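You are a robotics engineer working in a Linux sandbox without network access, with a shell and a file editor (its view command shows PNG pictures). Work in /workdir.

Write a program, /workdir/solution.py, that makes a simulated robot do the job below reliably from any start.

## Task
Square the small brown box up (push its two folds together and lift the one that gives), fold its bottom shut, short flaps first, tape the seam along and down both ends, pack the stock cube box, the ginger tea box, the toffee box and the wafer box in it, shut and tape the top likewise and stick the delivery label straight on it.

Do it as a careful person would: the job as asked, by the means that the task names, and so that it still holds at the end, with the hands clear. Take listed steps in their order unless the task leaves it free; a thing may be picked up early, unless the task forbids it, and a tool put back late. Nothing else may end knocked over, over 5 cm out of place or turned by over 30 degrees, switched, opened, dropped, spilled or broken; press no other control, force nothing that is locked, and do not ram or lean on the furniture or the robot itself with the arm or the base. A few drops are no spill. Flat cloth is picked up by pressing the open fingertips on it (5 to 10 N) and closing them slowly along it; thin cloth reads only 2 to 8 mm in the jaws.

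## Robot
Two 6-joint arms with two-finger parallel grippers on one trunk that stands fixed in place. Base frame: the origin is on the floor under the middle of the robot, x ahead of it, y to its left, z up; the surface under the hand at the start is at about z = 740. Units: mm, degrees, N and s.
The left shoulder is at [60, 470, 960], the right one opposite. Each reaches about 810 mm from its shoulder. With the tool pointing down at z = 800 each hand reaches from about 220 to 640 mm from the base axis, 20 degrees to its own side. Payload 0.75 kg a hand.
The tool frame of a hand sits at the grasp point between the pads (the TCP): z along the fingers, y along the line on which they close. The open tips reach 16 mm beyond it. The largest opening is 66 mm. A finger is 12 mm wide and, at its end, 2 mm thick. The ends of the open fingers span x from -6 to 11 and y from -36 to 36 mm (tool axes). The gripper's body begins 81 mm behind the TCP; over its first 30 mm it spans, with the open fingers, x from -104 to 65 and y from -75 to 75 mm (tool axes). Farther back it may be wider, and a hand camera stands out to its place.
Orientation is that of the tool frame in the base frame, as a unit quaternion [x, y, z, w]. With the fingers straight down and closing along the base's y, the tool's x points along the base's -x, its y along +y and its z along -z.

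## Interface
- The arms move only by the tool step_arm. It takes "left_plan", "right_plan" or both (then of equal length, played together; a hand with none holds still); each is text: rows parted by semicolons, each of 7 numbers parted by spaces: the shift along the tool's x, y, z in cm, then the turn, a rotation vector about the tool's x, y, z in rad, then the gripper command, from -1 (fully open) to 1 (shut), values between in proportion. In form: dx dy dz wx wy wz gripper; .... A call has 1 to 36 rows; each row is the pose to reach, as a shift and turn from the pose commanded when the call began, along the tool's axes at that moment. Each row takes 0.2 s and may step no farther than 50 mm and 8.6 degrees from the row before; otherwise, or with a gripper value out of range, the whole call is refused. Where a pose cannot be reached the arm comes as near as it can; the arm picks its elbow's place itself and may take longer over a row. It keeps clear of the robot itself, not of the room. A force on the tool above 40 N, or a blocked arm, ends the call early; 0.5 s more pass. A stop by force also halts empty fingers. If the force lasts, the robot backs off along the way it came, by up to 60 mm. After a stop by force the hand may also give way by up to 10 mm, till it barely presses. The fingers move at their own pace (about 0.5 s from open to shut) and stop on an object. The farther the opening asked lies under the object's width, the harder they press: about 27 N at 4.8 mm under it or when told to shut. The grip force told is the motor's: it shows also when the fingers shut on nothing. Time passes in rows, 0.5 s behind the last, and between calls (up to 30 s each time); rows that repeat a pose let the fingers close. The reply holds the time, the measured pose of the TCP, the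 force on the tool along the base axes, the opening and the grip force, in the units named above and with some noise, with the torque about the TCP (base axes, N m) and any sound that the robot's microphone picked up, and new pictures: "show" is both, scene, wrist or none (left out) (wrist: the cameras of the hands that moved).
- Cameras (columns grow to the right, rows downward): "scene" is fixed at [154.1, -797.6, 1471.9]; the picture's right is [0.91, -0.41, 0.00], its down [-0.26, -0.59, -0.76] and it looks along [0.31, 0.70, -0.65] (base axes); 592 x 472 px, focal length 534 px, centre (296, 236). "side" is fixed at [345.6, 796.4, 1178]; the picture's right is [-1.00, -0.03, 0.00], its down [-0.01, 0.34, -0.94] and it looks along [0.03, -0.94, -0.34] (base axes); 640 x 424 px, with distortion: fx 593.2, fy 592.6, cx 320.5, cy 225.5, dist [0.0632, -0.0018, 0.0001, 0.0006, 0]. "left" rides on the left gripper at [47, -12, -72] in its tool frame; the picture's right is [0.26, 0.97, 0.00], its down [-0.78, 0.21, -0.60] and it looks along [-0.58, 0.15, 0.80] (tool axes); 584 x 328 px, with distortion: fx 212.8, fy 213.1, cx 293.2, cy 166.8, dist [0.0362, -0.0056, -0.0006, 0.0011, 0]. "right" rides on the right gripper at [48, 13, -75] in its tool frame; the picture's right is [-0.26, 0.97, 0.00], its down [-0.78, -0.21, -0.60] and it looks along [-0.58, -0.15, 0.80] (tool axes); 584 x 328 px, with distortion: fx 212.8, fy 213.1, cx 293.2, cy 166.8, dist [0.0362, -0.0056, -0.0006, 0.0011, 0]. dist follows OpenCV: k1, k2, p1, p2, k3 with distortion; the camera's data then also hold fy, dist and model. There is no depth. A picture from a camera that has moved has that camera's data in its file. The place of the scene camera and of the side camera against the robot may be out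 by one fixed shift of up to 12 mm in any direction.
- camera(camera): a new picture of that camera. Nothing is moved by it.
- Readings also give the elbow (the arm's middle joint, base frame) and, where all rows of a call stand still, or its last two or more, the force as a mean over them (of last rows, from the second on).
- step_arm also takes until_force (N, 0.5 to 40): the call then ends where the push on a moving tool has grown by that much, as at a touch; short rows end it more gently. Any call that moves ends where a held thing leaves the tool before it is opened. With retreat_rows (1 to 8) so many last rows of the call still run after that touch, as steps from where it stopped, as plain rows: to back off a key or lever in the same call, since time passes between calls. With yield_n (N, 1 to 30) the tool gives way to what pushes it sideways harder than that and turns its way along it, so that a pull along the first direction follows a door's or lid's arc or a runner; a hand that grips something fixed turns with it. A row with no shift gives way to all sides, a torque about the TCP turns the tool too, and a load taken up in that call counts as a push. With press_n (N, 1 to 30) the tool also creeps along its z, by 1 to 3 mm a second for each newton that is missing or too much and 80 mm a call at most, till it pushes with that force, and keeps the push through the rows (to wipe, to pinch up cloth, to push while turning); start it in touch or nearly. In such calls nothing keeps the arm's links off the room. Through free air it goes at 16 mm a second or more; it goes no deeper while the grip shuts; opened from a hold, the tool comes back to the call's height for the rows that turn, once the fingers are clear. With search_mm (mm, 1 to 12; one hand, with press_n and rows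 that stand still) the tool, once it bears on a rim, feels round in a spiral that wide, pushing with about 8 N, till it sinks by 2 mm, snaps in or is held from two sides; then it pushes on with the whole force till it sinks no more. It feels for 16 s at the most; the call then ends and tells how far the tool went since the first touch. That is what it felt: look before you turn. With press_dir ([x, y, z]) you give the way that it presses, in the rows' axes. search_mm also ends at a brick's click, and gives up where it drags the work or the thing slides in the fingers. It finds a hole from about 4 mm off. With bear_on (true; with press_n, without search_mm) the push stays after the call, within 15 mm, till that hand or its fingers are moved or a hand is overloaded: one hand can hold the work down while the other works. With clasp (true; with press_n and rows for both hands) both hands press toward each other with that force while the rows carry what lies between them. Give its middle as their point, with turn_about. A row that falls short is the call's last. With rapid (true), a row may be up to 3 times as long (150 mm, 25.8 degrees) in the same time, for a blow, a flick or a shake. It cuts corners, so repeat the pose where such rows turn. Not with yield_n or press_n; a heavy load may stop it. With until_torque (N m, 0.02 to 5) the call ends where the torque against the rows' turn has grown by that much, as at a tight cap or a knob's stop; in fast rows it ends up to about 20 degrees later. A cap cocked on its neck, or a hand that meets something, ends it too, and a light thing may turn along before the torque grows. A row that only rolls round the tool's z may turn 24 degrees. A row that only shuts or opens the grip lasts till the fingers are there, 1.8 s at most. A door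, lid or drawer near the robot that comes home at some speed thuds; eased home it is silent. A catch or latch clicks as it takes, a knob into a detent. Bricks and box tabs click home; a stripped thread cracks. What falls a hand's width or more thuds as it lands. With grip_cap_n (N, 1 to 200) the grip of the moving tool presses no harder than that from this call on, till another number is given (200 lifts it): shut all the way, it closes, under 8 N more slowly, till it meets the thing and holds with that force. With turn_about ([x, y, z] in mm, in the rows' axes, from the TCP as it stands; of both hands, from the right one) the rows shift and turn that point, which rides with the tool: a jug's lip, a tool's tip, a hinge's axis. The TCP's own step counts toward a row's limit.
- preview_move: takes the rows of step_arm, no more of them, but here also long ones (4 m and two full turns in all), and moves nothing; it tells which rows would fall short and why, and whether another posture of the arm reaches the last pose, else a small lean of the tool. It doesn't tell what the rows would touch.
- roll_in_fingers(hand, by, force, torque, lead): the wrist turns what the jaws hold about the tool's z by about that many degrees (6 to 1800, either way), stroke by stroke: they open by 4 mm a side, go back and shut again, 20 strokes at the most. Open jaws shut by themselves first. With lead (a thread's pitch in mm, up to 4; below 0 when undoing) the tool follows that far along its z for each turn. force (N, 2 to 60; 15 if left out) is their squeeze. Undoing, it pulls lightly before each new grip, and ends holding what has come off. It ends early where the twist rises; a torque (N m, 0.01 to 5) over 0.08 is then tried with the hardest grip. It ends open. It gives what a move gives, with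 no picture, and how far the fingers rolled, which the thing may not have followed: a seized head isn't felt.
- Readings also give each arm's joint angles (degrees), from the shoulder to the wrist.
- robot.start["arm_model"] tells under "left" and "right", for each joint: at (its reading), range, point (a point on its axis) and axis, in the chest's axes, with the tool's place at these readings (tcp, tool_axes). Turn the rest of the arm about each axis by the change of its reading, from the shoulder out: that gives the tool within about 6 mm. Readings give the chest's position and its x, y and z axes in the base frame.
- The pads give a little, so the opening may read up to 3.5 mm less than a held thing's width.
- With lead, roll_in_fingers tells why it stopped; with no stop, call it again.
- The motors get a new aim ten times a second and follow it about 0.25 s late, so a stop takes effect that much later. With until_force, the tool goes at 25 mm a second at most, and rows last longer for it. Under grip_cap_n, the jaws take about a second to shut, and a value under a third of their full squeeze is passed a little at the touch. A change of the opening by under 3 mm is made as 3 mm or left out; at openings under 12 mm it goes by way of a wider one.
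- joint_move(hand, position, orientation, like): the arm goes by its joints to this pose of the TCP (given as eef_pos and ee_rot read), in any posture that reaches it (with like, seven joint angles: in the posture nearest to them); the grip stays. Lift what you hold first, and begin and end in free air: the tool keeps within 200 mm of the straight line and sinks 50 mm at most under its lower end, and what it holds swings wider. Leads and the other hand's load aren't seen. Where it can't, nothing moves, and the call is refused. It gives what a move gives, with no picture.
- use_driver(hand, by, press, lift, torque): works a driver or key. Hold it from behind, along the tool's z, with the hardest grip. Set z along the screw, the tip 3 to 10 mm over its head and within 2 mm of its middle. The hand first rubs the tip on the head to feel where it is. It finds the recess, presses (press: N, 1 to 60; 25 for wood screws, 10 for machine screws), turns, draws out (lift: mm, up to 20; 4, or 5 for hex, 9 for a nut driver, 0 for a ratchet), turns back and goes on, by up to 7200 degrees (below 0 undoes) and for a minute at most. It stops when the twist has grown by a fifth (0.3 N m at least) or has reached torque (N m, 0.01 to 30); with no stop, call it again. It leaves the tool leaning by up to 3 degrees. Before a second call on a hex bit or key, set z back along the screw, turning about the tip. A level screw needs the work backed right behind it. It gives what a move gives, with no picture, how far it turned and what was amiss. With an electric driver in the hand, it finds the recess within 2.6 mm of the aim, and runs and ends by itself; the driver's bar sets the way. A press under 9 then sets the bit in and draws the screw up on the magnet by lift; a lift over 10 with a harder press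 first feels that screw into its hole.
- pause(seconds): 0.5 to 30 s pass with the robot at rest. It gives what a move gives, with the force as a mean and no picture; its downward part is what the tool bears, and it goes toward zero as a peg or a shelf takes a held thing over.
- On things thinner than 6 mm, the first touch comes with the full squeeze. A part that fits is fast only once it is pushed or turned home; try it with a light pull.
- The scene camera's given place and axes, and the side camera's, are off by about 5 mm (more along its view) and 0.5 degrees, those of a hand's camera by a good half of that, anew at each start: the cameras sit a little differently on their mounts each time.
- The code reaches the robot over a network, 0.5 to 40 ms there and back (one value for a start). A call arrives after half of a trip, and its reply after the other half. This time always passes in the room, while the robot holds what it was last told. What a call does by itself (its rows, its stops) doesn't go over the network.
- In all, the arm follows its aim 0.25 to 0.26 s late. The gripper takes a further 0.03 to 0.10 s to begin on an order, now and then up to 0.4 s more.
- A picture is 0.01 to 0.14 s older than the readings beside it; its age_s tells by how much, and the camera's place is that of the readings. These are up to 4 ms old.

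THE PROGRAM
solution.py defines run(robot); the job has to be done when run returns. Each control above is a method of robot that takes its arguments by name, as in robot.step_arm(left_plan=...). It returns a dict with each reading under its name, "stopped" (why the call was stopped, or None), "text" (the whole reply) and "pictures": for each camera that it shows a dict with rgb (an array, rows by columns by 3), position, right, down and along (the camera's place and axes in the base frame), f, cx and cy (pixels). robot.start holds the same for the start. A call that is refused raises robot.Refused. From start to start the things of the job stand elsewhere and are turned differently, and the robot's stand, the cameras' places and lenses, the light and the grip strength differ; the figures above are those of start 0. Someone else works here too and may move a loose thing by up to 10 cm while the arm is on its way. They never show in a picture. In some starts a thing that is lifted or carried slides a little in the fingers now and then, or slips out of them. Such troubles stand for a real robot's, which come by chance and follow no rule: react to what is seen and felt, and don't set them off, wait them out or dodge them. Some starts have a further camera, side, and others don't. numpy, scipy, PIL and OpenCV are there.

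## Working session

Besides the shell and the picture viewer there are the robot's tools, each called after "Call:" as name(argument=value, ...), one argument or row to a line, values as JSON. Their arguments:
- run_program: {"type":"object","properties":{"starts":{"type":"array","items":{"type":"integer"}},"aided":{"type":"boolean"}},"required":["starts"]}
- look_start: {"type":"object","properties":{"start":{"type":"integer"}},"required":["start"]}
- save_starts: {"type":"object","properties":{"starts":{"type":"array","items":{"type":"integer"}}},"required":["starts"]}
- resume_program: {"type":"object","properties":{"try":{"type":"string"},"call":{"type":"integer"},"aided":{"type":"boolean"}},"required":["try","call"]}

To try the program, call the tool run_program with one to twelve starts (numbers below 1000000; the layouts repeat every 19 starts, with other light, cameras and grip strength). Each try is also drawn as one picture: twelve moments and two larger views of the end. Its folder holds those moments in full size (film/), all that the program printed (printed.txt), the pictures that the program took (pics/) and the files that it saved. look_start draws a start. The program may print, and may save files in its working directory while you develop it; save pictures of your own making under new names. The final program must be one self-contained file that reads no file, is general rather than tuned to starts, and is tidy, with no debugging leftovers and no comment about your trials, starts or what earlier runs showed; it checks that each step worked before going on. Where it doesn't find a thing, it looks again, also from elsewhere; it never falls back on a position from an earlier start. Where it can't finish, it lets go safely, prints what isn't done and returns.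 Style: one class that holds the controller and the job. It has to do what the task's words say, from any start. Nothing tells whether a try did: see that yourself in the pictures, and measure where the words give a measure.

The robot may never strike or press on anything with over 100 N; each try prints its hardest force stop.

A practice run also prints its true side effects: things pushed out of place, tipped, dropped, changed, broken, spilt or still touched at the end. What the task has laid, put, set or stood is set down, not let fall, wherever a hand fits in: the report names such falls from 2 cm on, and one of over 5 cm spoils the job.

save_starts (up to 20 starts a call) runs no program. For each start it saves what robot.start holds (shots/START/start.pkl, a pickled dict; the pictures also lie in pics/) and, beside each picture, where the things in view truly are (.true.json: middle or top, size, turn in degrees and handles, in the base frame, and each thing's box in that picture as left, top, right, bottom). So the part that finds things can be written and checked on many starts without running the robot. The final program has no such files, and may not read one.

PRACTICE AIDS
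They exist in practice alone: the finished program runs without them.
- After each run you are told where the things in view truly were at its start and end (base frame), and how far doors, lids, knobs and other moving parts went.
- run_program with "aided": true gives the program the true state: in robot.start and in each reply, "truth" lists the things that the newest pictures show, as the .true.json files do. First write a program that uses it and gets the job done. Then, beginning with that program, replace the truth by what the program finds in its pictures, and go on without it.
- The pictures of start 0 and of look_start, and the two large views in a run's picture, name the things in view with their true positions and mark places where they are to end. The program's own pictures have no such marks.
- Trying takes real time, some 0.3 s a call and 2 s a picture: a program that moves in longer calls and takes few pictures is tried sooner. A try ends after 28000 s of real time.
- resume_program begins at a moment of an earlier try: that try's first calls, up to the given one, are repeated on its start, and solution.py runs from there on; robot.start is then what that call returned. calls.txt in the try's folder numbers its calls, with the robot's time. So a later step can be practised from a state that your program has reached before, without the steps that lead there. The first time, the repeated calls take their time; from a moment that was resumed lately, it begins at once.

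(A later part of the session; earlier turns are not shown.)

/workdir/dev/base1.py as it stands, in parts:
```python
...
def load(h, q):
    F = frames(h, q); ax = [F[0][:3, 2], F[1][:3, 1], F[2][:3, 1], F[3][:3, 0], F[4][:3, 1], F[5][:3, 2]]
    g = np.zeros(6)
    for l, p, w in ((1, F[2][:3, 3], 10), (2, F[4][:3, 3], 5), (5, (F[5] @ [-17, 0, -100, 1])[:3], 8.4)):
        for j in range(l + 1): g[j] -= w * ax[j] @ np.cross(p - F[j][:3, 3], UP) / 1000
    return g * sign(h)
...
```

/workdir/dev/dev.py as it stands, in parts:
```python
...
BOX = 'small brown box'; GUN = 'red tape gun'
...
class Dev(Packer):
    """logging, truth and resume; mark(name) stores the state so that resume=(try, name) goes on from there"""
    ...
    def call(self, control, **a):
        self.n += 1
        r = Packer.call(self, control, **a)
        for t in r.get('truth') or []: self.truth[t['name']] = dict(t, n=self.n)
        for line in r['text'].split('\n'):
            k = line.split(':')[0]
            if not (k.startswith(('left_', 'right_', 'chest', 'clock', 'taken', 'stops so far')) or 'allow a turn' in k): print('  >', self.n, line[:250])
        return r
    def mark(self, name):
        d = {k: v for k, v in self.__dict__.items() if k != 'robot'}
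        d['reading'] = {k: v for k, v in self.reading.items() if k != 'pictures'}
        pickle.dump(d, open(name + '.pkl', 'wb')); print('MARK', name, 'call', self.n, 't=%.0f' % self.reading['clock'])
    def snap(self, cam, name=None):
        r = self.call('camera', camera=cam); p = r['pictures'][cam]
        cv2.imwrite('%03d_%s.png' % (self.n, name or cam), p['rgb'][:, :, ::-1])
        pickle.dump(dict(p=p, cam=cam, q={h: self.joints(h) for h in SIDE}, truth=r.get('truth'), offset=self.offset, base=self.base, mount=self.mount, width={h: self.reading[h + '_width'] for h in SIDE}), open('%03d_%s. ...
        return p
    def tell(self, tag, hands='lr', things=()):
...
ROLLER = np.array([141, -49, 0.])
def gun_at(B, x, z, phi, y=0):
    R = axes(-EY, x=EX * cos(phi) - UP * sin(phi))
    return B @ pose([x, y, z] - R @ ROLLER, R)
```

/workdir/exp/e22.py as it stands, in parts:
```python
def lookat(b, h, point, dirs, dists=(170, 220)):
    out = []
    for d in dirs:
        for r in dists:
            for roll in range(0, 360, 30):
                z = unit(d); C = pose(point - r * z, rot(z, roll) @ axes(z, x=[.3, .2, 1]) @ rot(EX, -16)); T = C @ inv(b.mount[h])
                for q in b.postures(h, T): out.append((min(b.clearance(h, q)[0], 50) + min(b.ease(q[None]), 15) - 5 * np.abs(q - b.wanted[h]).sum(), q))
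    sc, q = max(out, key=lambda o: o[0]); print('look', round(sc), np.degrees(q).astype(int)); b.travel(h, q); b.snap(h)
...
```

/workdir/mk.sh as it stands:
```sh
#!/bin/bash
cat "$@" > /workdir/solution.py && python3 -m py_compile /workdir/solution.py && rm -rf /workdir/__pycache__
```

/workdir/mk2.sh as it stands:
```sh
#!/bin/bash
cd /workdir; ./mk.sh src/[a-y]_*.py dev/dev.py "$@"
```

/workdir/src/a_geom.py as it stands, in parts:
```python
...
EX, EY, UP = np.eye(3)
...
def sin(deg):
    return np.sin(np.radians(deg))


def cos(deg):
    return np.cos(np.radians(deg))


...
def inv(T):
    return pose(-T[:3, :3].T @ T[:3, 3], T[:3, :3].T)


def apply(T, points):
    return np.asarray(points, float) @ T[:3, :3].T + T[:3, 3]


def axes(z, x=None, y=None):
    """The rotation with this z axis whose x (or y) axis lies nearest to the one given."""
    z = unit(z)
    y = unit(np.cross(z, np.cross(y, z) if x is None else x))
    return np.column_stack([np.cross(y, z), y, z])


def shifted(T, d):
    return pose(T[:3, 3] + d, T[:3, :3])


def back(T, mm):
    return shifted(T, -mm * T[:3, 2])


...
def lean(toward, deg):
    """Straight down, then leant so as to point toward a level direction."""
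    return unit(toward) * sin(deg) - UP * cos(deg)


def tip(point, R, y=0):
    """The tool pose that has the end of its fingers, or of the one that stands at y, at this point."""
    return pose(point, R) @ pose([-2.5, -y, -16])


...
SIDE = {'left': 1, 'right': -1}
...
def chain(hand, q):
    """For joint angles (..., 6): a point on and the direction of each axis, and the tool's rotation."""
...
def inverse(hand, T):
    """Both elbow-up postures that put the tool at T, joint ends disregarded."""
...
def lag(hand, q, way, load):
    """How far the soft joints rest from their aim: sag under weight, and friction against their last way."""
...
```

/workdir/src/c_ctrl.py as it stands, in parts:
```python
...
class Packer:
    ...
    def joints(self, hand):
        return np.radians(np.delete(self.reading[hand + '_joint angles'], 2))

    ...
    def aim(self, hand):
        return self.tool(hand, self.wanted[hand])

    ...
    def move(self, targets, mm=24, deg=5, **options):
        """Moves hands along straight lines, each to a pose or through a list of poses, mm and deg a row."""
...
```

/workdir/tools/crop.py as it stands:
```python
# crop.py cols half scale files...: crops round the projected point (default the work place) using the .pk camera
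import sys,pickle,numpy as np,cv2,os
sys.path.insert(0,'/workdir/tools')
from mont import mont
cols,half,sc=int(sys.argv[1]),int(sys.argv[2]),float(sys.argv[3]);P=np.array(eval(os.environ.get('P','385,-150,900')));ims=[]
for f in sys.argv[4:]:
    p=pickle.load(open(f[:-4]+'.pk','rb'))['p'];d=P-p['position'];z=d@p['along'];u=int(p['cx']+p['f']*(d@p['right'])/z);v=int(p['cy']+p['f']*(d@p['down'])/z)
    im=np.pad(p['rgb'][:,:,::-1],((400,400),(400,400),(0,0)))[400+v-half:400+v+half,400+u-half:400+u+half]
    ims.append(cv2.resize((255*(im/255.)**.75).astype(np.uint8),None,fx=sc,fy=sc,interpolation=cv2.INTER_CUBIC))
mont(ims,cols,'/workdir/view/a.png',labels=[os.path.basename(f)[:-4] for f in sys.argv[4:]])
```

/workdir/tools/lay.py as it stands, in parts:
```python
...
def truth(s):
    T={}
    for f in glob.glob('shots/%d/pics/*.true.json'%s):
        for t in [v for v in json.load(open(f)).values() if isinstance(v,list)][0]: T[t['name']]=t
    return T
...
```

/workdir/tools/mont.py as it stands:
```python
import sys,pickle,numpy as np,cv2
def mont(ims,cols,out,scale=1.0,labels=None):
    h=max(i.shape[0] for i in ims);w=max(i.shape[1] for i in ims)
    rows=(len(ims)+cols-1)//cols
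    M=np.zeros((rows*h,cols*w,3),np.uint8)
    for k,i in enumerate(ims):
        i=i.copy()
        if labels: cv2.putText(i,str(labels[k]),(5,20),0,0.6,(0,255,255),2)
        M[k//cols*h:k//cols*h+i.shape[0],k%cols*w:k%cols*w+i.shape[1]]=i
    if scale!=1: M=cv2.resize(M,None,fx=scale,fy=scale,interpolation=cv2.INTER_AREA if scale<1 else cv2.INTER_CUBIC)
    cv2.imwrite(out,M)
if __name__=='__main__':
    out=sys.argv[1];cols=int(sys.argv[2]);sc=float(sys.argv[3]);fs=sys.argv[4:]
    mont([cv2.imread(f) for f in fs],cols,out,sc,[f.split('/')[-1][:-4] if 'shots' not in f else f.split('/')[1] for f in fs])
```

View /workdir/view/a.png

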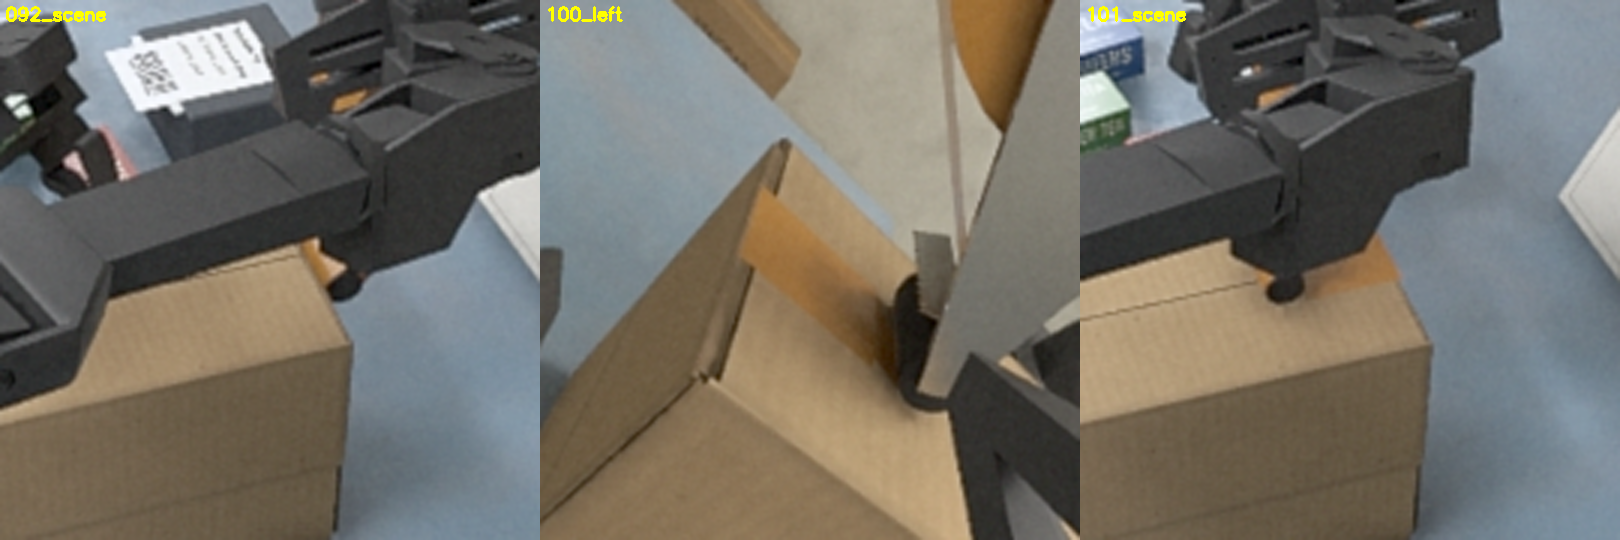

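```bash
cd /workdir && sed -n 1,8p exp/e22.py >> dev/dev.py && cat > exp/e23.py <<'E'
def gunpose(b):
    t = b.truth[GUN]; c = np.array(t['centre'], float); h = np.array(t['handles'], float).ravel()[:3] - c; Bi = inv(b.B)
    h = Bi[:3, :3] @ h; phi = math.degrees(math.atan2(h[2], -h[0])) + 11; r = apply(Bi, c) + axes(-EY, x=EX * cos(phi) - UP * sin(phi)) @ ROLLER
    return 'phi %.0f roller %s' % (phi, r.round()) if t['n'] == b.n else ''
def run(robot):
    b = Dev(robot, 14, resume=('033_start14', 'hang')); live = hasattr(robot, 'camera')
    B, H = b.B, b.H; b.load['right'][3] = 4.5
    g = lambda *a: gun_at(B, *a) @ H
    b.move({'left': shifted(b.aim('left'), -10 * UP)})
    b.move({'right': [g(150, 10, 85)]}, mm=12)
    for phi, x in ((85, 110), (85, 102), (100, 116), (100, 106), (115, 116), (115, 106)):
        b.move({'right': [g(140, 10, phi), g(138, -20, phi)]}, mm=12); b.move({'right': g(x, -20, phi)}, mm=5); b.tell('press %d %d ' % (phi, x) + gunpose(b), 'r', [BOX])
        b.move({'right': g(x, 25, phi)}, mm=6); b.tell('roll ' + gunpose(b), 'r', [BOX])
        if 'rip' in b.reading['text'].replace('grip', ''): break
    b.mark('rolled')
    for x, z in ((116, 48), (116, 58), (105, 60), (45, 60)):
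        b.move({'right': g(x, z, 85)}, mm=6); b.tell('roll ' + gunpose(b), 'r', [BOX])
    b.mark('half')
    b.move({'left': back(b.aim('left'), 120)})
    lookat(b, 'left', apply(B, [100, 0, 50]), [(-.7, -1, -.5), (-.5, -1, -.5)])
E
./mk2.sh exp/e23.py && python3 tools/dry2.py 14
```

```text
press 85 110 phi 86 roller [152.  -3.  50.] t201 r [ 18 23 90 -100 -65 69] c80
roll phi 86 roller [152.  -3.  50.] t203 r [ 18 20 85 -104 -67 77] c77
press 85 102 phi 86 roller [152.  -3.  50.] t207 r [ 18 22 92 -100 -65 68] c79
roll phi 86 roller [152.  -3.  50.] t209 r [ 18 19 88 -104 -66 76] c69
press 100 116 phi 86 roller [152.  -3.  50.] t213 r [ 15 37 69 -105 -74 91] c79
roll phi 86 roller [152.  -3.  50.] t215 r [ 15 34 64 -107 -76 98] c84
press 100 106 phi 86 roller [152.  -3.  50.] t219 r [ 15 35 73 -105 -73 89] c79
roll phi 86 roller [152.  -3.  50.] t221 r [ 15 32 68 -107 -75 97] c75
ERR a move is out of reach [22, 558, 395] b.move({'right': [g(140, 10, phi), g(138, -20, phi)]}, mm=12); b.move({'right': g(x, -20, phi)}, mm=5); b.tell('press %d %d ' % (phi, x) + gunpose(b), 'r', [BOX])
cpu 0.1
```

```bash
cd /workdir && sed -i 's/, (115, 116), (115, 106))/, (108, 106))/' exp/e23.py && ./mk2.sh exp/e23.py && python3 tools/dry2.py 14 | tail -3
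```

```text
roll phi 86 roller [152.  -3.  50.] t235 r [ 21 7 97 -104 -64 79] c25
look 33 [ 32  53  50  79  59 133]
cpu 0.1
```

Call:
resume_program(
  try="033_start14",
  call=84,
  aided=true,
)

```text
start 14: the program ran to its end; ended at 219 s after 12 calls; force stops 0; side effects: order gun is still touched; picture: runs/035_start14/film.png
truly, at the start (base frame, mm): small brown box middle [390.0, -75.0, 742.0], turned -90.0 degrees; stock cube box middle [315.0, 94.0, 755.0], turned -118.0 degrees; small brown box inside top [345.0, -75.0, 818.0], turned -90.0 degrees; ginger tea box middle [398.0, 232.0, 760.0], turned 8.0 degrees; toffee box middle [455.0, 147.0, 756.0], turned -86.0 degrees; wafer box middle [436.0, 321.0, 759.0], turned 7.0 degrees; delivery label middle [545.0, 180.0, 815.0], turned -90.0 degrees; label feeder middle [571.0, 180.0, 777.0], turned -90.0 degrees; small brown box left bottom flap middle [305.0, -40.0, 748.0], turned to 0.0 degrees (shut 90.0, open 0.0); small brown box front bottom flap middle [301.0, -75.0, 742.0], turned to 0.0 degrees (shut 90.0, open 0.0); small brown box left wall middle [390.0, -40.0, 748.0], turned to 2.0 degrees (shut 90.0, open 0.0); small brown box back bottom flap middle [301.0, -225.0, 751.0], turned to 0.0 degrees (shut 90.0, open 0.0); small brown box back wall middle [390.0, -225.0, 751.0], turned to 178.0 degrees (shut 90.0, open 0.0); small brown box right bottom flap middle [305.0, -260.0, 744.0], turned to -0.0 degrees (shut 90.0, open 0.0); small brown box left top flap middle [475.0, -40.0, 748.0], turned to 0.0 degrees (shut 90.0, open 0.0); small brown box front top flap middle [479.0, -75.0, 742.0], turned to 0.0 degrees (shut 90.0, open 0.0)
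truly, at the end (base frame, mm): small brown box middle [306.0, -31.0, 866.0], turned 175.0 degrees; stock cube box middle [315.0, 94.0, 755.0], turned -118.0 degrees; small brown box inside top [299.0, -108.0, 911.0], turned 175.0 degrees; ginger tea box middle [398.0, 232.0, 760.0], turned 8.0 degrees; toffee box middle [455.0, 147.0, 756.0], turned -86.0 degrees; wafer box middle [436.0, 321.0, 759.0], turned 7.0 degrees; delivery label middle [545.0, 180.0, 815.0], turned -90.0 degrees; red tape gun middle [464.0, -145.0, 1058.0], turned 37.0 degrees; small brown box left wall middle [410.0, -118.0, 866.0], turned to 89.5 degrees (shut 90.0, open 0.0); small brown box left bottom flap middle [372.0, -114.0, 915.0], turned to 87.5 degrees (shut 90.0, open 0.0); small brown box front bottom flap middle [303.0, -61.0, 940.0], turned to 52.5 degrees (shut 90.0, open 0.0); small brown box back bottom flap middle [293.0, -154.0, 940.0], turned to 52.7 degrees (shut 90.0, open 0.0); small brown box left top flap middle [410.0, -118.0, 782.0], turned to -0.0 degrees (shut 90.0, open 0.0); small brown box front top flap middle [306.0, -32.0, 778.0], turned to 1.1 degrees (shut 90.0, open 0.0); small brown box back wall middle [291.0, -184.0, 866.0], turned to 90.5 degrees (shut 90.0, open 0.0); label feeder middle [571.0, 180.0, 777.0], turned -90.0 degrees
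truly, parts that move: small brown box left bottom flap turns from 90 (shut) to 0 (open) degrees: 0 at the start, 0 to 90 on the way, 87.5 at the end; small brown box front bottom flap turns from 90 (shut) to 0 (open) degrees: 0 at the start, 0 to 90.3 on the way, 52.5 at the end; small brown box left wall turns from 90 (shut) to 0 (open) degrees: 2 at the start, 2 to 89.5 on the way, 89.5 at the end; small brown box back bottom flap turns from 90 (shut) to 0 (open) degrees: 0 at the start, 0 to 90.3 on the way, 52.7 at the end; small brown box back wall turns from 90 (shut) to 0 (open) degrees: 178 at the start, 90 to 178 on the way, 90.5 at the end; small brown box right bottom flap turns from 90 (shut) to 0 (open) degrees: -0 at the start, -0 to 90 on the way, 87.5 at the end; small brown box left top flap turns from 90 (shut) to 0 (open) degrees: 0 at the start, 0 to 0 on the way, -0 at the end; small brown box front top flap turns from 90 (shut) to 0 (open) degrees: 0 at the start, 0 to 1.1 on the way, 1.1 at the end
88 press 85 110 phi 81 roller [126. -6. -31.] t=202 | R [ 515 -149 1020] e[ 5 -5 -8] F[11 1 -4] w22.1 | bbf 90 btf 1 bw 90 fbf 90 lbf 90 rbf 90 rw 90 | small [387 -67 866] y178 t90 []
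  > 89 heard: rip
89 roll phi 81 roller [125. -4. 11.] t=204 | R [ 515 -147 1062] e[ 6 -3 -11] F[ 4 1 -7] w22.1 | bbf 90 btf 1 bw 90 fbf 90 lbf 90 rbf 90 rw 90 | small [387 -67 866] y178 t90 []
MARK rolled call 89 t=204
90 roll phi 83 roller [124. -3. 35.] t=206 | R [ 519 -147 1086] e[ 4 -2 -10] F[ 2 0 -7] w22.1 | bbf 90 btf 1 bw 90 fbf 90 lbf 90 rbf 90 rw 90 | small [387 -67 866] y178 t90 []
91 roll phi 83 roller [124. -3. 44.] t=206 | R [ 519 -147 1095] e[ 4 -2 -10] F[ 3 0 -8] w22.1 | bbf 90 btf 1 bw 90 fbf 90 lbf 90 rbf 90 rw 90 | small [387 -67 866] y178 t90 []
  > 92 heard: rip
92 roll phi 81 roller [124. -7. 50.] t=207 | R [ 512 -150 1101] e[ 8 -5 -7] F[12 2 -4] w22.4 | bbf 90 btf 1 bw 90 fbf 90 lbf 90 rbf 90 rw 90 | small [387 -67 866] y178 t90 []
93 roll phi 75 roller [80. -5. 51.] t=210 | R [ 451 -145 1103] e[ 6 -3 -5] F[11 1 -2] w23.4 | bbf 90 btf 1 bw 90 fbf 90 lbf 90 rbf 90 rw 90 | small [340 -64 866] y178 t90 []
MARK half call 93 t=210
look 33 [ 32  53  50  79  59 133]
```

```bash
cd /workdir && ls runs/035_start14/*.png && P=420,-120,890 python3 tools/crop.py 3 110 3 runs/035_start14/096_left.png
```

```text
runs/035_start14/096_left.png
runs/035_start14/film.png
```

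View /workdir/view/a.png

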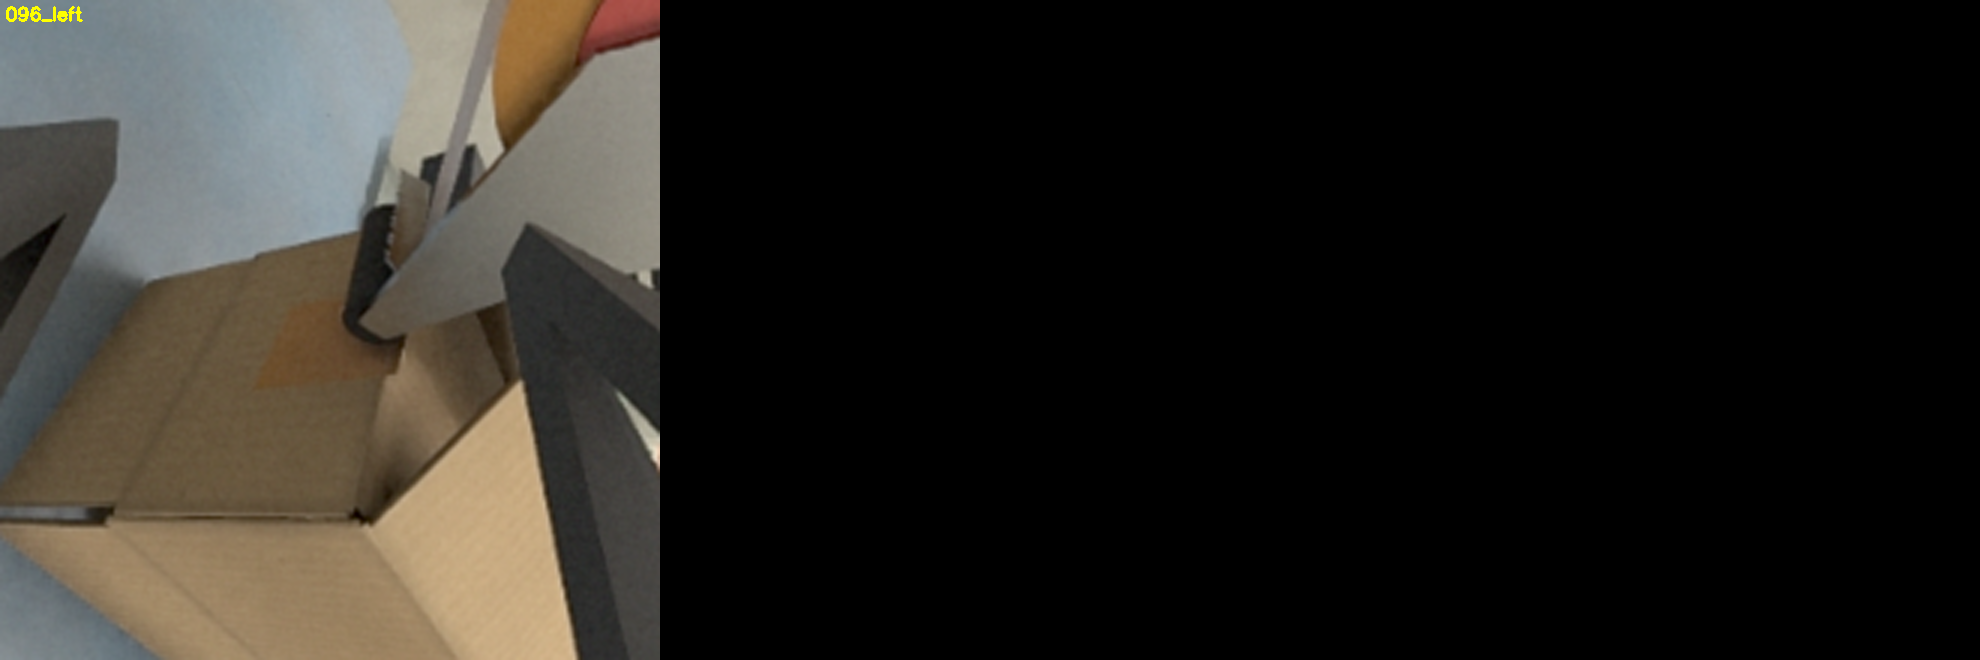

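```bash
cd /workdir && cat > tools/ld.py <<'E'
import sys,pickle,glob
exec(''.join(open(f).read() for f in sorted(glob.glob('/workdir/src/[a-y]_*.py'))+['/workdir/dev/dev.py']))
def state(run,name):
    b=Dev.__new__(Dev);b.__dict__.update(pickle.load(open('/workdir/runs/%s/%s.pkl'%(run,name),'rb')));return b
E
python3 - <<'E'
exec(open('/workdir/tools/ld.py').read())
np.set_printoptions(precision=2)
for r,n in (('033_start14','gun'),('033_start14','hang'),('034_start14','pressed'),('035_start14','rolled')):
    b=state(r,n);h='right';q=b.wanted[h]
    l0=b.load[h].copy();l0[3]=0;l1=l0.copy();l1[3]=1
    print(n,'err',np.degrees(b.joints(h)-q),'trim',np.degrees(b.trim[h]),'way',b.way[h],'perN',np.degrees(lag(h,q,0,l1)-lag(h,q,0,l0)),b.load[h], b.reading['right_wrist_torque'])
E
```

```text
gun err [-0.1   0.51  0.49 -0.81 -0.52  0.46] trim [0. 0. 0. 0. 0. 0.] way [-1. -1. -1. -1.  1.  1.] perN [ 0.    0.05  0.03 -0.02  0.03  0.  ] [ 37.67 -18.     9.07   3.5 ] [-0.17, 0.14, -0.03]
hang err [ 0.01  0.07  1.04 -0.13  0.05  0.02] trim [0. 0. 0. 0. 0. 0.] way [ 1.  1. -1. -1. -1. -1.] perN [ 0.    0.08  0.03 -0.08 -0.    0.  ] [ 37.67 -18.     9.07   3.5 ] [0.07, 0.13, -0.1]
pressed err [-0.37 -0.17 -0.32 -0.11  0.45 -2.01] trim [ 0.   -0.97  0.    0.77  0.   -0.3 ] way [ 1. -1.  1.  1.  1. -1.] perN [ 0.    0.07  0.03 -0.07  0.01  0.  ] [ 37.67 -18.     9.07   4.5 ] [-0.01, -0.55, 0.08]
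rolled err [-0.32  1.01  0.04 -0.37  0.77 -2.74] trim [0. 0. 0. 0. 0. 0.] way [ 1. -1. -1. -1. -1.  1.] perN [ 0.    0.07  0.03 -0.07  0.01  0.  ] [ 37.67 -18.     9.07   4.5 ] [0.0, -0.69, -0.16]
```

```bash
cd /workdir && ls runs/*/log.pkl | wc -l && cat > tools/fitkp.py <<'E'
exec(open('/workdir/tools/ld.py').read())
np.set_printoptions(precision=3)
D=[]
for f in sorted(glob.glob('/workdir/runs/*/log.pkl')):
    try: L=pickle.load(open(f,'rb'))
    except Exception as e: continue
    for l in L:
        r=l.get('r',{})
        if 'cmd' not in l or 'clock' not in r or r.get('stopped') or 'out of reach' in r.get('text',''): continue
        for h in SIDE:
            q=np.radians(np.delete(r[h+'_joint angles'],2));c=inverse(h,l['cmd'][h])
            if not c or abs(q[4])<.3: continue
            qc=min(c,key=lambda c:np.abs(c-q).max())
            if np.abs(qc-q).max()>.15: continue
            P,Dr,R=chain(h,q);F=np.array(r[h+'_contact_force']);T=np.array(r[h+'_wrist_torque'])
            tau=(Dr*(np.cross(P[5]-P,F)/1000+T)).sum(1)
            G=[]
            for j,at in ((2,P[2]),(3,P[4]),(6,P[5]+R@[-17,0,-100])):
                g=np.zeros(6);g[:j]=-(Dr*np.cross(at-P,UP)).sum(1)[:j]/1000;G.append(g)
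            D.append((f.split('/')[-2],h,np.degrees(q-qc),tau,np.array(G)))
pickle.dump(D,open('/workdir/view/kp.pkl','wb'))
for sel in ('14','t4','t9'):
  for h in SIDE:
    d=[x for x in D if x[0].endswith(sel) and x[1]==h];print(sel,h,len(d))
    for j in range(6):
        A=np.array([[x[3][j],*x[4][:,j],1] for x in d]);y=np.array([x[2][j] for x in d])
        s=least_squares(lambda c:A@c-y,np.zeros(5),loss='cauchy',f_scale=.1);print('  j',j,s.x,'mad %.2f'%np.median(np.abs(s.fun)),'tau sd %.2f'%A[:,0].std())
E
python3 tools/fitkp.py
```

```text
16
14 left 394
  j 0 [ 0.315 -0.125  0.     0.     0.054] mad 0.10 tau sd 1.04
  j 1 [ 0.182 -8.79  -8.743  8.553  2.141] mad 0.15 tau sd 2.30
  j 2 [  0.228 502.689  -3.765   8.499  -1.299] mad 0.11 tau sd 2.01
  j 3 [   0.56  3098.378 -829.417    2.647   -0.094] mad 0.10 tau sd 0.30
  j 4 [  0.202  16.156 -33.477   2.305   0.02 ] mad 0.07 tau sd 0.92
  j 5 [   0.935    0.217 -405.645    3.051   -0.023] mad 0.07 tau sd 0.04
14 right 393
  j 0 [0.382 0.    0.    0.    0.087] mad 0.13 tau sd 1.04
  j 1 [ 0.328 -8.242  4.507 -7.612  3.267] mad 0.33 tau sd 2.21
  j 2 [  0.219 -13.146  -2.798   6.665  -0.614] mad 0.13 tau sd 1.58
  j 3 [   0.678 1001.65  -107.432    3.438   -0.2  ] mad 0.15 tau sd 0.40
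  j 4 [    0.025 -2762.824  5190.708     4.582    -0.088] mad 0.16 tau sd 0.70
  j 5 [    2.086    83.252 -1132.962    -7.803     0.203] mad 0.13 tau sd 0.05
t4 left 215
  j 0 [ 0.029  0.124  0.     0.    -0.028] mad 0.04 tau sd 0.35
  j 1 [ -0.064 -26.46   -2.57   19.277  -3.099] mad 0.09 tau sd 0.46
  j 2 [   0.353 -970.145    0.89     1.705   -0.419] mad 0.09 tau sd 1.08
  j 3 [  0.09   77.507 -37.619  -0.369   0.164] mad 0.05 tau sd 0.13
  j 4 [   0.108 1814.566 2642.872   -3.939    0.044] mad 0.05 tau sd 0.76
  j 5 [  0.45  -18.059  -0.079  -1.404  -0.043] mad 0.03 tau sd 0.02
t4 right 223
  j 0 [ 0.109  0.     0.     0.    -0.04 ] mad 0.08 tau sd 0.32
  j 1 [-0.015  1.171  0.386 -1.521  0.434] mad 0.04 tau sd 0.40
  j 2 [    0.261 45001.233     9.576    -4.148    -1.249] mad 0.06 tau sd 1.19
  j 3 [   0.274 -136.424   35.025    4.728    0.253] mad 0.10 tau sd 0.16
  j 4 [  -0.106 -172.638   40.659    5.385   -0.042] mad 0.04 tau sd 0.69
  j 5 [ 2.783e+00 -8.631e+05 -4.198e+09  4.900e+01 -5.662e-01] mad 0.14 tau sd 0.02
t9 left 177
  j 0 [ 0.056 -0.101  0.     0.     0.127] mad 0.06 tau sd 0.44
  j 1 [-0.081  2.408 -0.178  3.098  0.584] mad 0.07 tau sd 0.45
  j 2 [  0.329 507.982   3.415   0.002  -0.685] mad 0.08 tau sd 1.16
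  j 3 [ -0.041 -11.307 -16.051   6.809   0.021] mad 0.01 tau sd 0.14
  j 4 [   0.074 -425.134  -15.676   -3.826   -0.094] mad 0.02 tau sd 0.89
  j 5 [   0.247 -109.696    0.016   -3.268    0.063] mad 0.01 tau sd 0.02
t9 right 183
  j 0 [0.015 0.    0.    0.    0.092] mad 0.07 tau sd 0.33
  j 1 [  0.04  -19.136  -4.92   20.46   -2.823] mad 0.08 tau sd 0.40
  j 2 [  0.281 -57.154   2.106  -0.098  -0.261] mad 0.07 tau sd 1.24
  j 3 [ -0.157  -3.909 -58.692   5.07    0.103] mad 0.05 tau sd 0.16
  j 4 [  -0.056 -245.391   40.546    8.789    0.107] mad 0.01 tau sd 0.76
  j 5 [  0.912  -0.204 132.866   3.615  -0.216] mad 0.03 tau sd 0.02
```

```bash
cd /workdir && sed -n 1,4p exp/e23.py >> dev/dev.py && python3 - <<'E'
s=open('dev/dev.py').read()
s=s.replace("""        for line in r['text'].split('\\n'):""","""        if control == 'step_arm' and not r['stopped']:
            for h in SIDE:
                if h + '_plan' in a: open('moves.txt', 'a').write(json.dumps([self.n, h, sys._getframe(2).f_code.co_name, *[np.round(v, 5).tolist() for v in (self.wanted[h], self.joints(h), self.way[h], self.trim[h] - lag(h, self.wanted[h], self.way[h], self.load[h]), self.load[h], r[h + '_contact_force'])]]) + '\\n')
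        for line in r['text'].split('\\n'):""")
open('dev/dev.py','w').write(s)
E
cat > exp/e24.py <<'E'
def run(robot):
    b = Dev(robot, 14, resume=('035_start14', 'rolled')); live = hasattr(robot, 'camera')
    B, H = b.B, b.H
    g = lambda *a: gun_at(B, *a) @ H
    roller = lambda: apply(inv(B) @ b.at('right') @ inv(H), ROLLER).round()
    def go(*P, mm=6):
        b.move({'right': [g(*p, 3) for p in P]}, mm=mm, deg=3); b.tell('%s fk%s ' % (P[-1], roller()) + gunpose(b), 'r', [BOX])
    go((112, 74, 85)); go((100, 62, 85)); go((45, 62, 85))
    b.mark('half')
    W = lambda z: B @ tip([40, 56, 53.5 + z], axes(lean(-EY, 55), y=EX), 0)
    b.move({'left': [shifted(b.aim('left'), 45 * UP), W(25), W(-22)]}, mm=10); b.tell('left', 'l', [BOX])
    go((0, 62, 80)); go((-60, 62, 65)); go((-105, 62, 45)); b.mark('corner'); b.snap('left')
    go((-126, 62, 40)); go((-122, 50, 40), (-114, 40, 40)); go((-114, -15, 40)); b.mark('down'); b.snap('side')
    for phi in (48, 56, 64, 72): go((-114, -15, phi))
    b.snap('side'); go((-150, -15, 72)); b.snap('side'); go((-150, 20, 72)); b.mark('cut')
    b.move({'left': back(b.aim('left'), 120)})
    lookat(b, 'left', apply(B, [-113, 0, 30]), [(.7, -1, -.5), (.5, -1, -.5), (.5, -1, -1)])
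E
./mk2.sh exp/e24.py && python3 tools/dry2.py 14
```

```text
(112, 74, 85) fk[112.   3.  74.] phi 81 roller [125.  -4.  11.] t206 r [ 18 19 78 -108 -69 87] c85
(100, 62, 85) fk[100.   3.  62.] phi 81 roller [125.  -4.  11.] t207 r [ 18 17 83 -106 -68 83] c72
(45, 62, 85) fk[45.  3. 62.] phi 81 roller [125.  -4.  11.] t210 r [ 21 8 97 -104 -64 80] c24
left t215 l [ 46 45 66 62 42 -84] c32
(0, 62, 80) fk[-0.  3. 62.] phi 81 roller [125.  -4.  11.] t217 r [ 26 -3 110 -101 -58 73] c26
(-60, 62, 65) fk[-60.   3.  62.] phi 81 roller [125.  -4.  11.] t221 r [ 40 -22 131 -93 -39 56] c51
(-105, 62, 45) fk[-105.    3.   62.] phi 81 roller [125.  -4.  11.] t225 r [ 70 -33 147 -19 -13 -27] c86
(-126, 62, 40) fk[-126.    3.   62.] phi 81 roller [125.  -4.  11.] t227 r [ 84 -33 150 35 -20 -82] c99
(-114, 40, 40) fk[-114.    3.   40.] phi 81 roller [125.  -4.  11.] t229 r [ 79 -30 153 16 -24 -63] c91
(-114, -15, 40) fk[-114.    3.  -15.] phi 81 roller [125.  -4.  11.] t231 r [ 79 -18 159 9 -41 -56] c62
(-114, -15, 48) fk[-114.    3.  -15.] phi 81 roller [125.  -4.  11.] t233 r [ 70 -22 156 -10 -32 -34] c67
(-114, -15, 56) fk[-114.    3.  -15.] phi 81 roller [125.  -4.  11.] t234 r [ 61 -23 152 -36 -30 -5] c68
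(-114, -15, 64) fk[-114.    3.  -15.] phi 81 roller [125.  -4.  11.] t236 r [ 52 -21 147 -59 -33 21] c67
(-114, -15, 72) fk[-114.    3.  -15.] phi 81 roller [125.  -4.  11.] t237 r [ 45 -18 143 -73 -39 38] c54
(-150, -15, 72) fk[-150.    3.  -15.] phi 81 roller [125.  -4.  11.] t239 r [ 53 -23 147 -66 -32 36] c36
(-150, 20, 72) fk[-150.    3.   20.] phi 81 roller [125.  -4.  11.] t241 r [ 53 -27 142 -81 -30 53] c54
look 36 [ 62  17 123 150  38 -57]
cpu 0.2
```

Call:
resume_program(
  try="035_start14",
  call=89,
  aided=true,
)

```text
start 14: the program ran to its end; ended at 249 s after 23 calls; force stops 0; side effects: order gun is still touched; picture: runs/036_start14/film.png
truly, at the start (base frame, mm): small brown box middle [390.0, -75.0, 742.0], turned -90.0 degrees; stock cube box middle [315.0, 94.0, 755.0], turned -118.0 degrees; small brown box inside top [345.0, -75.0, 818.0], turned -90.0 degrees; ginger tea box middle [398.0, 232.0, 760.0], turned 8.0 degrees; toffee box middle [455.0, 147.0, 756.0], turned -86.0 degrees; wafer box middle [436.0, 321.0, 759.0], turned 7.0 degrees; delivery label middle [545.0, 180.0, 815.0], turned -90.0 degrees; label feeder middle [571.0, 180.0, 777.0], turned -90.0 degrees; small brown box left bottom flap middle [305.0, -40.0, 748.0], turned to 0.0 degrees (shut 90.0, open 0.0); small brown box front bottom flap middle [301.0, -75.0, 742.0], turned to 0.0 degrees (shut 90.0, open 0.0); small brown box left wall middle [390.0, -40.0, 748.0], turned to 2.0 degrees (shut 90.0, open 0.0); small brown box back bottom flap middle [301.0, -225.0, 751.0], turned to 0.0 degrees (shut 90.0, open 0.0); small brown box back wall middle [390.0, -225.0, 751.0], turned to 178.0 degrees (shut 90.0, open 0.0);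 small brown box right bottom flap middle [305.0, -260.0, 744.0], turned to -0.0 degrees (shut 90.0, open 0.0); small brown box left top flap middle [475.0, -40.0, 748.0], turned to 0.0 degrees (shut 90.0, open 0.0); small brown box front top flap middle [479.0, -75.0, 742.0], turned to 0.0 degrees (shut 90.0, open 0.0)
truly, at the end (base frame, mm): small brown box middle [414.0, -65.0, 866.0], turned 180.0 degrees; stock cube box middle [315.0, 94.0, 755.0], turned -118.0 degrees; small brown box inside top [414.0, -142.0, 911.0], turned 180.0 degrees; ginger tea box middle [398.0, 232.0, 760.0], turned 8.0 degrees; toffee box middle [455.0, 147.0, 756.0], turned -86.0 degrees; wafer box middle [436.0, 321.0, 759.0], turned 7.0 degrees; delivery label middle [545.0, 180.0, 815.0], turned -90.0 degrees; red tape gun middle [232.0, -138.0, 1022.0], turned -4.0 degrees; small brown box right wall middle [302.0, -142.0, 866.0], turned to 90.0 degrees (shut 90.0, open 0.0); small brown box right bottom flap middle [340.0, -142.0, 913.0], turned to 90.0 degrees (shut 90.0, open 0.0); small brown box front bottom flap middle [414.0, -103.0, 917.0], turned to 90.3 degrees (shut 90.0, open 0.0); small brown box right top flap middle [302.0, -142.0, 782.0], turned to 0.0 degrees (shut 90.0, open 0.0); small brown box back bottom flap middle [414.0, -181.0, 917.0], turned to 90.3 degrees (shut 90.0, open 0.0); small brown box front top flap middle [414.0, -66.0, 778.0], turned to 1.6 degrees (shut 90.0, open 0.0); small brown box back wall middle [414.0, -219.0, 866.0], turned to 90.0 degrees (shut 90.0, open 0.0); small brown box left bottom flap middle [488.0, -142.0, 913.0], turned to 90.0 degrees (shut 90.0, open 0.0)
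truly, parts that move: small brown box left bottom flap turns from 90 (shut) to 0 (open) degrees: 0 at the start, 0 to 90 on the way, 90 at the end; small brown box front bottom flap turns from 90 (shut) to 0 (open) degrees: 0 at the start, 0 to 90.3 on the way, 90.3 at the end; small brown box left wall turns from 90 (shut) to 0 (open) degrees: 2 at the start, 2 to 2 on the way, 2 at the end; small brown box back bottom flap turns from 90 (shut) to 0 (open) degrees: 0 at the start, 0 to 90.3 on the way, 90.3 at the end; small brown box back wall turns from 90 (shut) to 0 (open) degrees: 178 at the start, 90 to 178 on the way, 90 at the end; small brown box right bottom flap turns from 90 (shut) to 0 (open) degrees: -0 at the start, -0 to 90 on the way, 90 at the end; small brown box left top flap turns from 90 (shut) to 0 (open) degrees: 0 at the start, 0 to 0 on the way, -0 at the end; small brown box front top flap turns from 90 (shut) to 0 (open) degrees: 0 at the start, 0 to 1.6 on the way, 1.6 at the end
ler [-4. 0. 65.] t=218 | R [ 382 -137 1118] e[-1 0 7] F[4 1 4] w21.8 | bbf 90 btf 1 bw 90 fbf 90 lbf 90 rbf 90 rw 90 | small [387 -67 866] y178 t90 []
  > 95 heard: rip, rip, rip
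95 (-60, 62, 65) fk[-55. 5. 69.] phi 63 roller [-56. 0. 66.] t=222 | R [ 277 -132 1110] e[0 0 6] F[4 1 4] w21.8 | bbf 90 btf 1 bw 90 fbf 90 lbf 90 rbf 90 rw 90 | small [387 -67 866] y178 t90 []
  > 96 heard: rip, rip
96 (-105, 62, 45) fk[-101. 7. 69.] phi 43 roller [-101. 2. 66.] t=226 | R [ 174 -127 1082] e[-1 2 4] F[3 3 1] w21.8 | bbf 90 btf 1 bw 90 fbf 90 lbf 90 rbf 90 rw 90 | small [387 -67 866] y178 t90 []
MARK corner call 96 t=226
98 (-126, 62, 40) fk[-129. 4. 58.] phi 41 roller [-130. 0. 53.] t=228 | R [ 139 -125 1065] e[-2 2 -2] F[ 1 0 -2] w21.8 | bbf 90 btf 1 bw 90 fbf 90 lbf 90 rbf 90 rw 90 | small [387 -67 866] y178 t90 []
99 (-114, 40, 40) fk[-124. 4. 32.] phi 43 roller [-126. 1. 25.] t=230 | R [ 149 -126 1042] e[-4 2 -3] F[-4 -1 -1] w21.8 | bbf 90 btf 1 bw 90 fbf 90 lbf 90 rbf 90 rw 90 | small [387 -67 866] y178 t90 []
  > 100 heard: rip
100 (-114, -15, 40) fk[-123. 2. -21.] phi 43 roller [-125. -2. -29.] t=232 | R [ 149 -128 989] e[-3 -1 -2] F[-5 0 -1] w22.1 | bbf 90 btf 1 bw 90 fbf 90 lbf 90 rbf 90 rw 90 | small [387 -67 866] y178 t90 []
MARK down call 100 t=232
102 (-114, -15, 48) fk[-122. 5. -19.] phi 51 roller [-127. 1. -27.] t=234 | R [ 169 -127 1003] e[-5 2 -2] F[-7 0 -6] w22.1 | bbf 90 btf 1 bw 90 fbf 90 lbf 90 rw 90 | small [393 -67 866] y178 t90 []
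103 (-114, -15, 56) fk[-125. 8. -16.] phi 59 roller [-133. 2. -23.] t=236 | R [ 188 -127 1018] e[-7 2 1] F[-7 0 -4] w22.1 | bbf 90 btf 1 bw 90 fbf 90 lbf 90 rw 90 | small [398 -67 866] y179 t90 []
104 (-114, -15, 64) fk[-128. 9. -15.] phi 67 roller [-135. 4. -20.] t=237 | R [ 210 -127 1028] e[-9 3 1] F[-10 -3 3] w22.1 | bbf 90 bw 90 fbf 90 lbf 90 rw 90 | small [406 -67 866] y179 t90 []
105 (-114, -15, 72) fk[-129. 12. -11.] phi 75 roller [-137. 6. -15.] t=239 | R [ 234 -126 1037] e[-10 5 5] F[-13 -3 5] w22.1 | bbf 90 bw 90 fbf 90 lbf 90 rw 90 | small [414 -65 866] y180 t90 []
107 (-150, -15, 72) fk[-153. 2. -20.] phi 74 roller [-159. 1. -25.] t=241 | R [ 208 -129 1027] e[-1 1 -5] F[ 4 2 -5] w21.8 | bbf 90 bw 90 fbf 90 lbf 90 rw 90 | small [414 -65 866] y180 t90 []
109 (-150, 20, 72) fk[-155. 1. 13.] phi 75 roller [-163. -1. 7.] t=243 | R [ 207 -129 1060] e[-2 0 -7] F[ 1 1 -7] w21.8 | bbf 90 bw 90 fbf 90 lbf 90 rbf 90 rw 90 | small [414 -65 866] y180 t90 []
MARK cut call 109 t=243
look 36 [ 62  17 123 150  38 -57]
```

```bash
cd /workdir && head -9 runs/036_start14/printed.txt | cut -c1-110; R=runs/036_start14; P=270,-140,890 python3 tools/crop.py 4 70 3.2 $R/101_side.png $R/106_side.png $R/108_side.png $R/112_left.png
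```

```text
  > 90 heard: rip
90 (112, 74, 85) fk[113. 1. 66.] phi 84 roller [114. 1. 62.] t=206 | R [ 513 -142 1114] e[ 2 0 -8] F[ 2 0 -5] 
  > 91 heard: rip
91 (100, 62, 85) fk[112. 2. 68.] phi 81 roller [112. -1. 64.] t=208 | R [ 502 -143 1117] e[ 2 -2 7] F[10 2 4] 
  > 92 heard: rip, rip
92 (45, 62, 85) fk[46. 4. 68.] phi 85 roller [42. 1. 65.] t=210 | R [ 443 -139 1116] e[-1 0 6] F[6 1 3] w21.8 
MARK half call 92 t=210
93 left t=215 | L [429 -83 934] e[ 3 -6 25] F[ 2 -3 14] w65.9 | bbf 90 btf 1 bw 90 fbf 90 lbf 90 rbf 90 rw 90 
  > 94 heard: rip, rip
```

View /workdir/view/a.png

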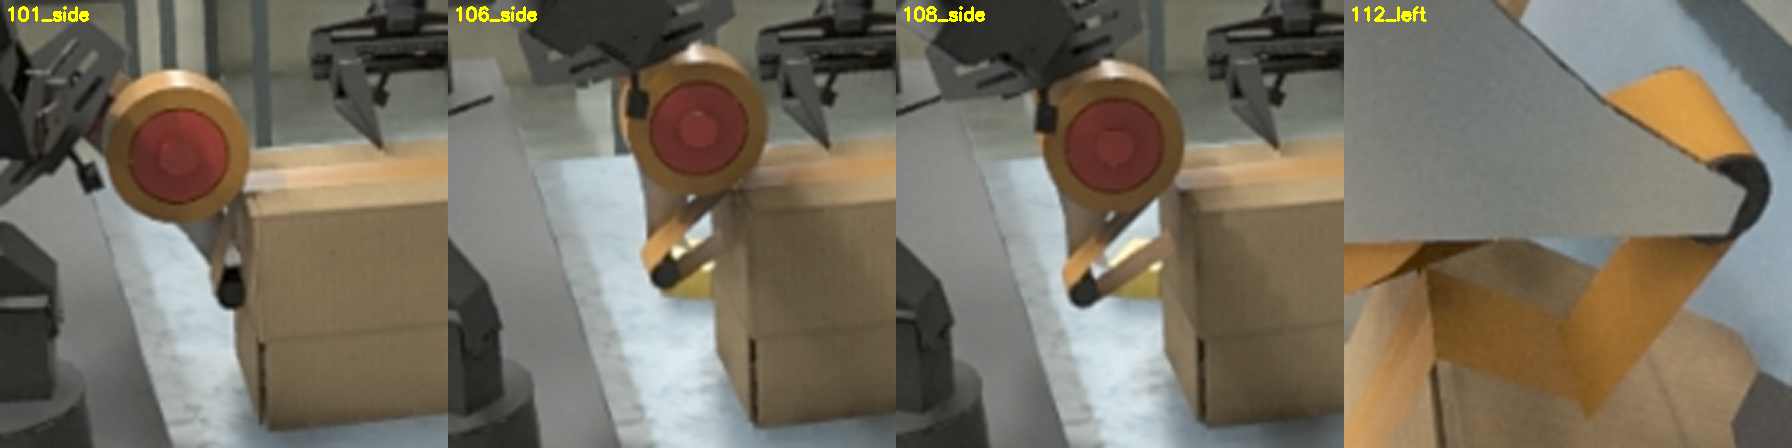

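```bash
cd /workdir && cat > exp/e25.py <<'E'
def run(robot):
    b = Dev(robot, 14, resume=('036_start14', 'corner')); live = hasattr(robot, 'camera')
    B, H = b.B, b.H
    g = lambda *a: gun_at(B, *a) @ H
    roller = lambda: apply(inv(B) @ b.at('right') @ inv(H), ROLLER).round()
    def go(*P, mm=6):
        b.move({'right': [g(*p, 3) for p in P]}, mm=mm, deg=3); b.tell('%s fk%s ' % (P[-1], roller()) + gunpose(b), 'r', [BOX])
    go((-122, 62, 40), (-120, 50, 40), (-114, 40, 40), (-114, 12, 40)); b.mark('down')
    for phi in (48, 56, 64, 72): go((-114, 10, phi)); b.snap('side')
    go((-150, 10, 72)); b.snap('side'); go((-160, 40, 72)); b.mark('cut')
    b.move({'left': back(b.aim('left'), 120)})
    lookat(b, 'left', apply(B, [-113, 0, 30]), [(.7, -1, -.5), (.5, -1, -.5), (.5, -1, -1)])
E
./mk2.sh exp/e25.py && python3 tools/dry2.py 14 | tail -3
```

```text
(-160, 40, 72) fk[-160.    3.   40.] phi 43 roller [-101.    2.   66.] t239 r [ 55 -31 140 -90 -27 64] c63
look 43 [ 62  17 123 150  38 -57]
cpu 0.2
```

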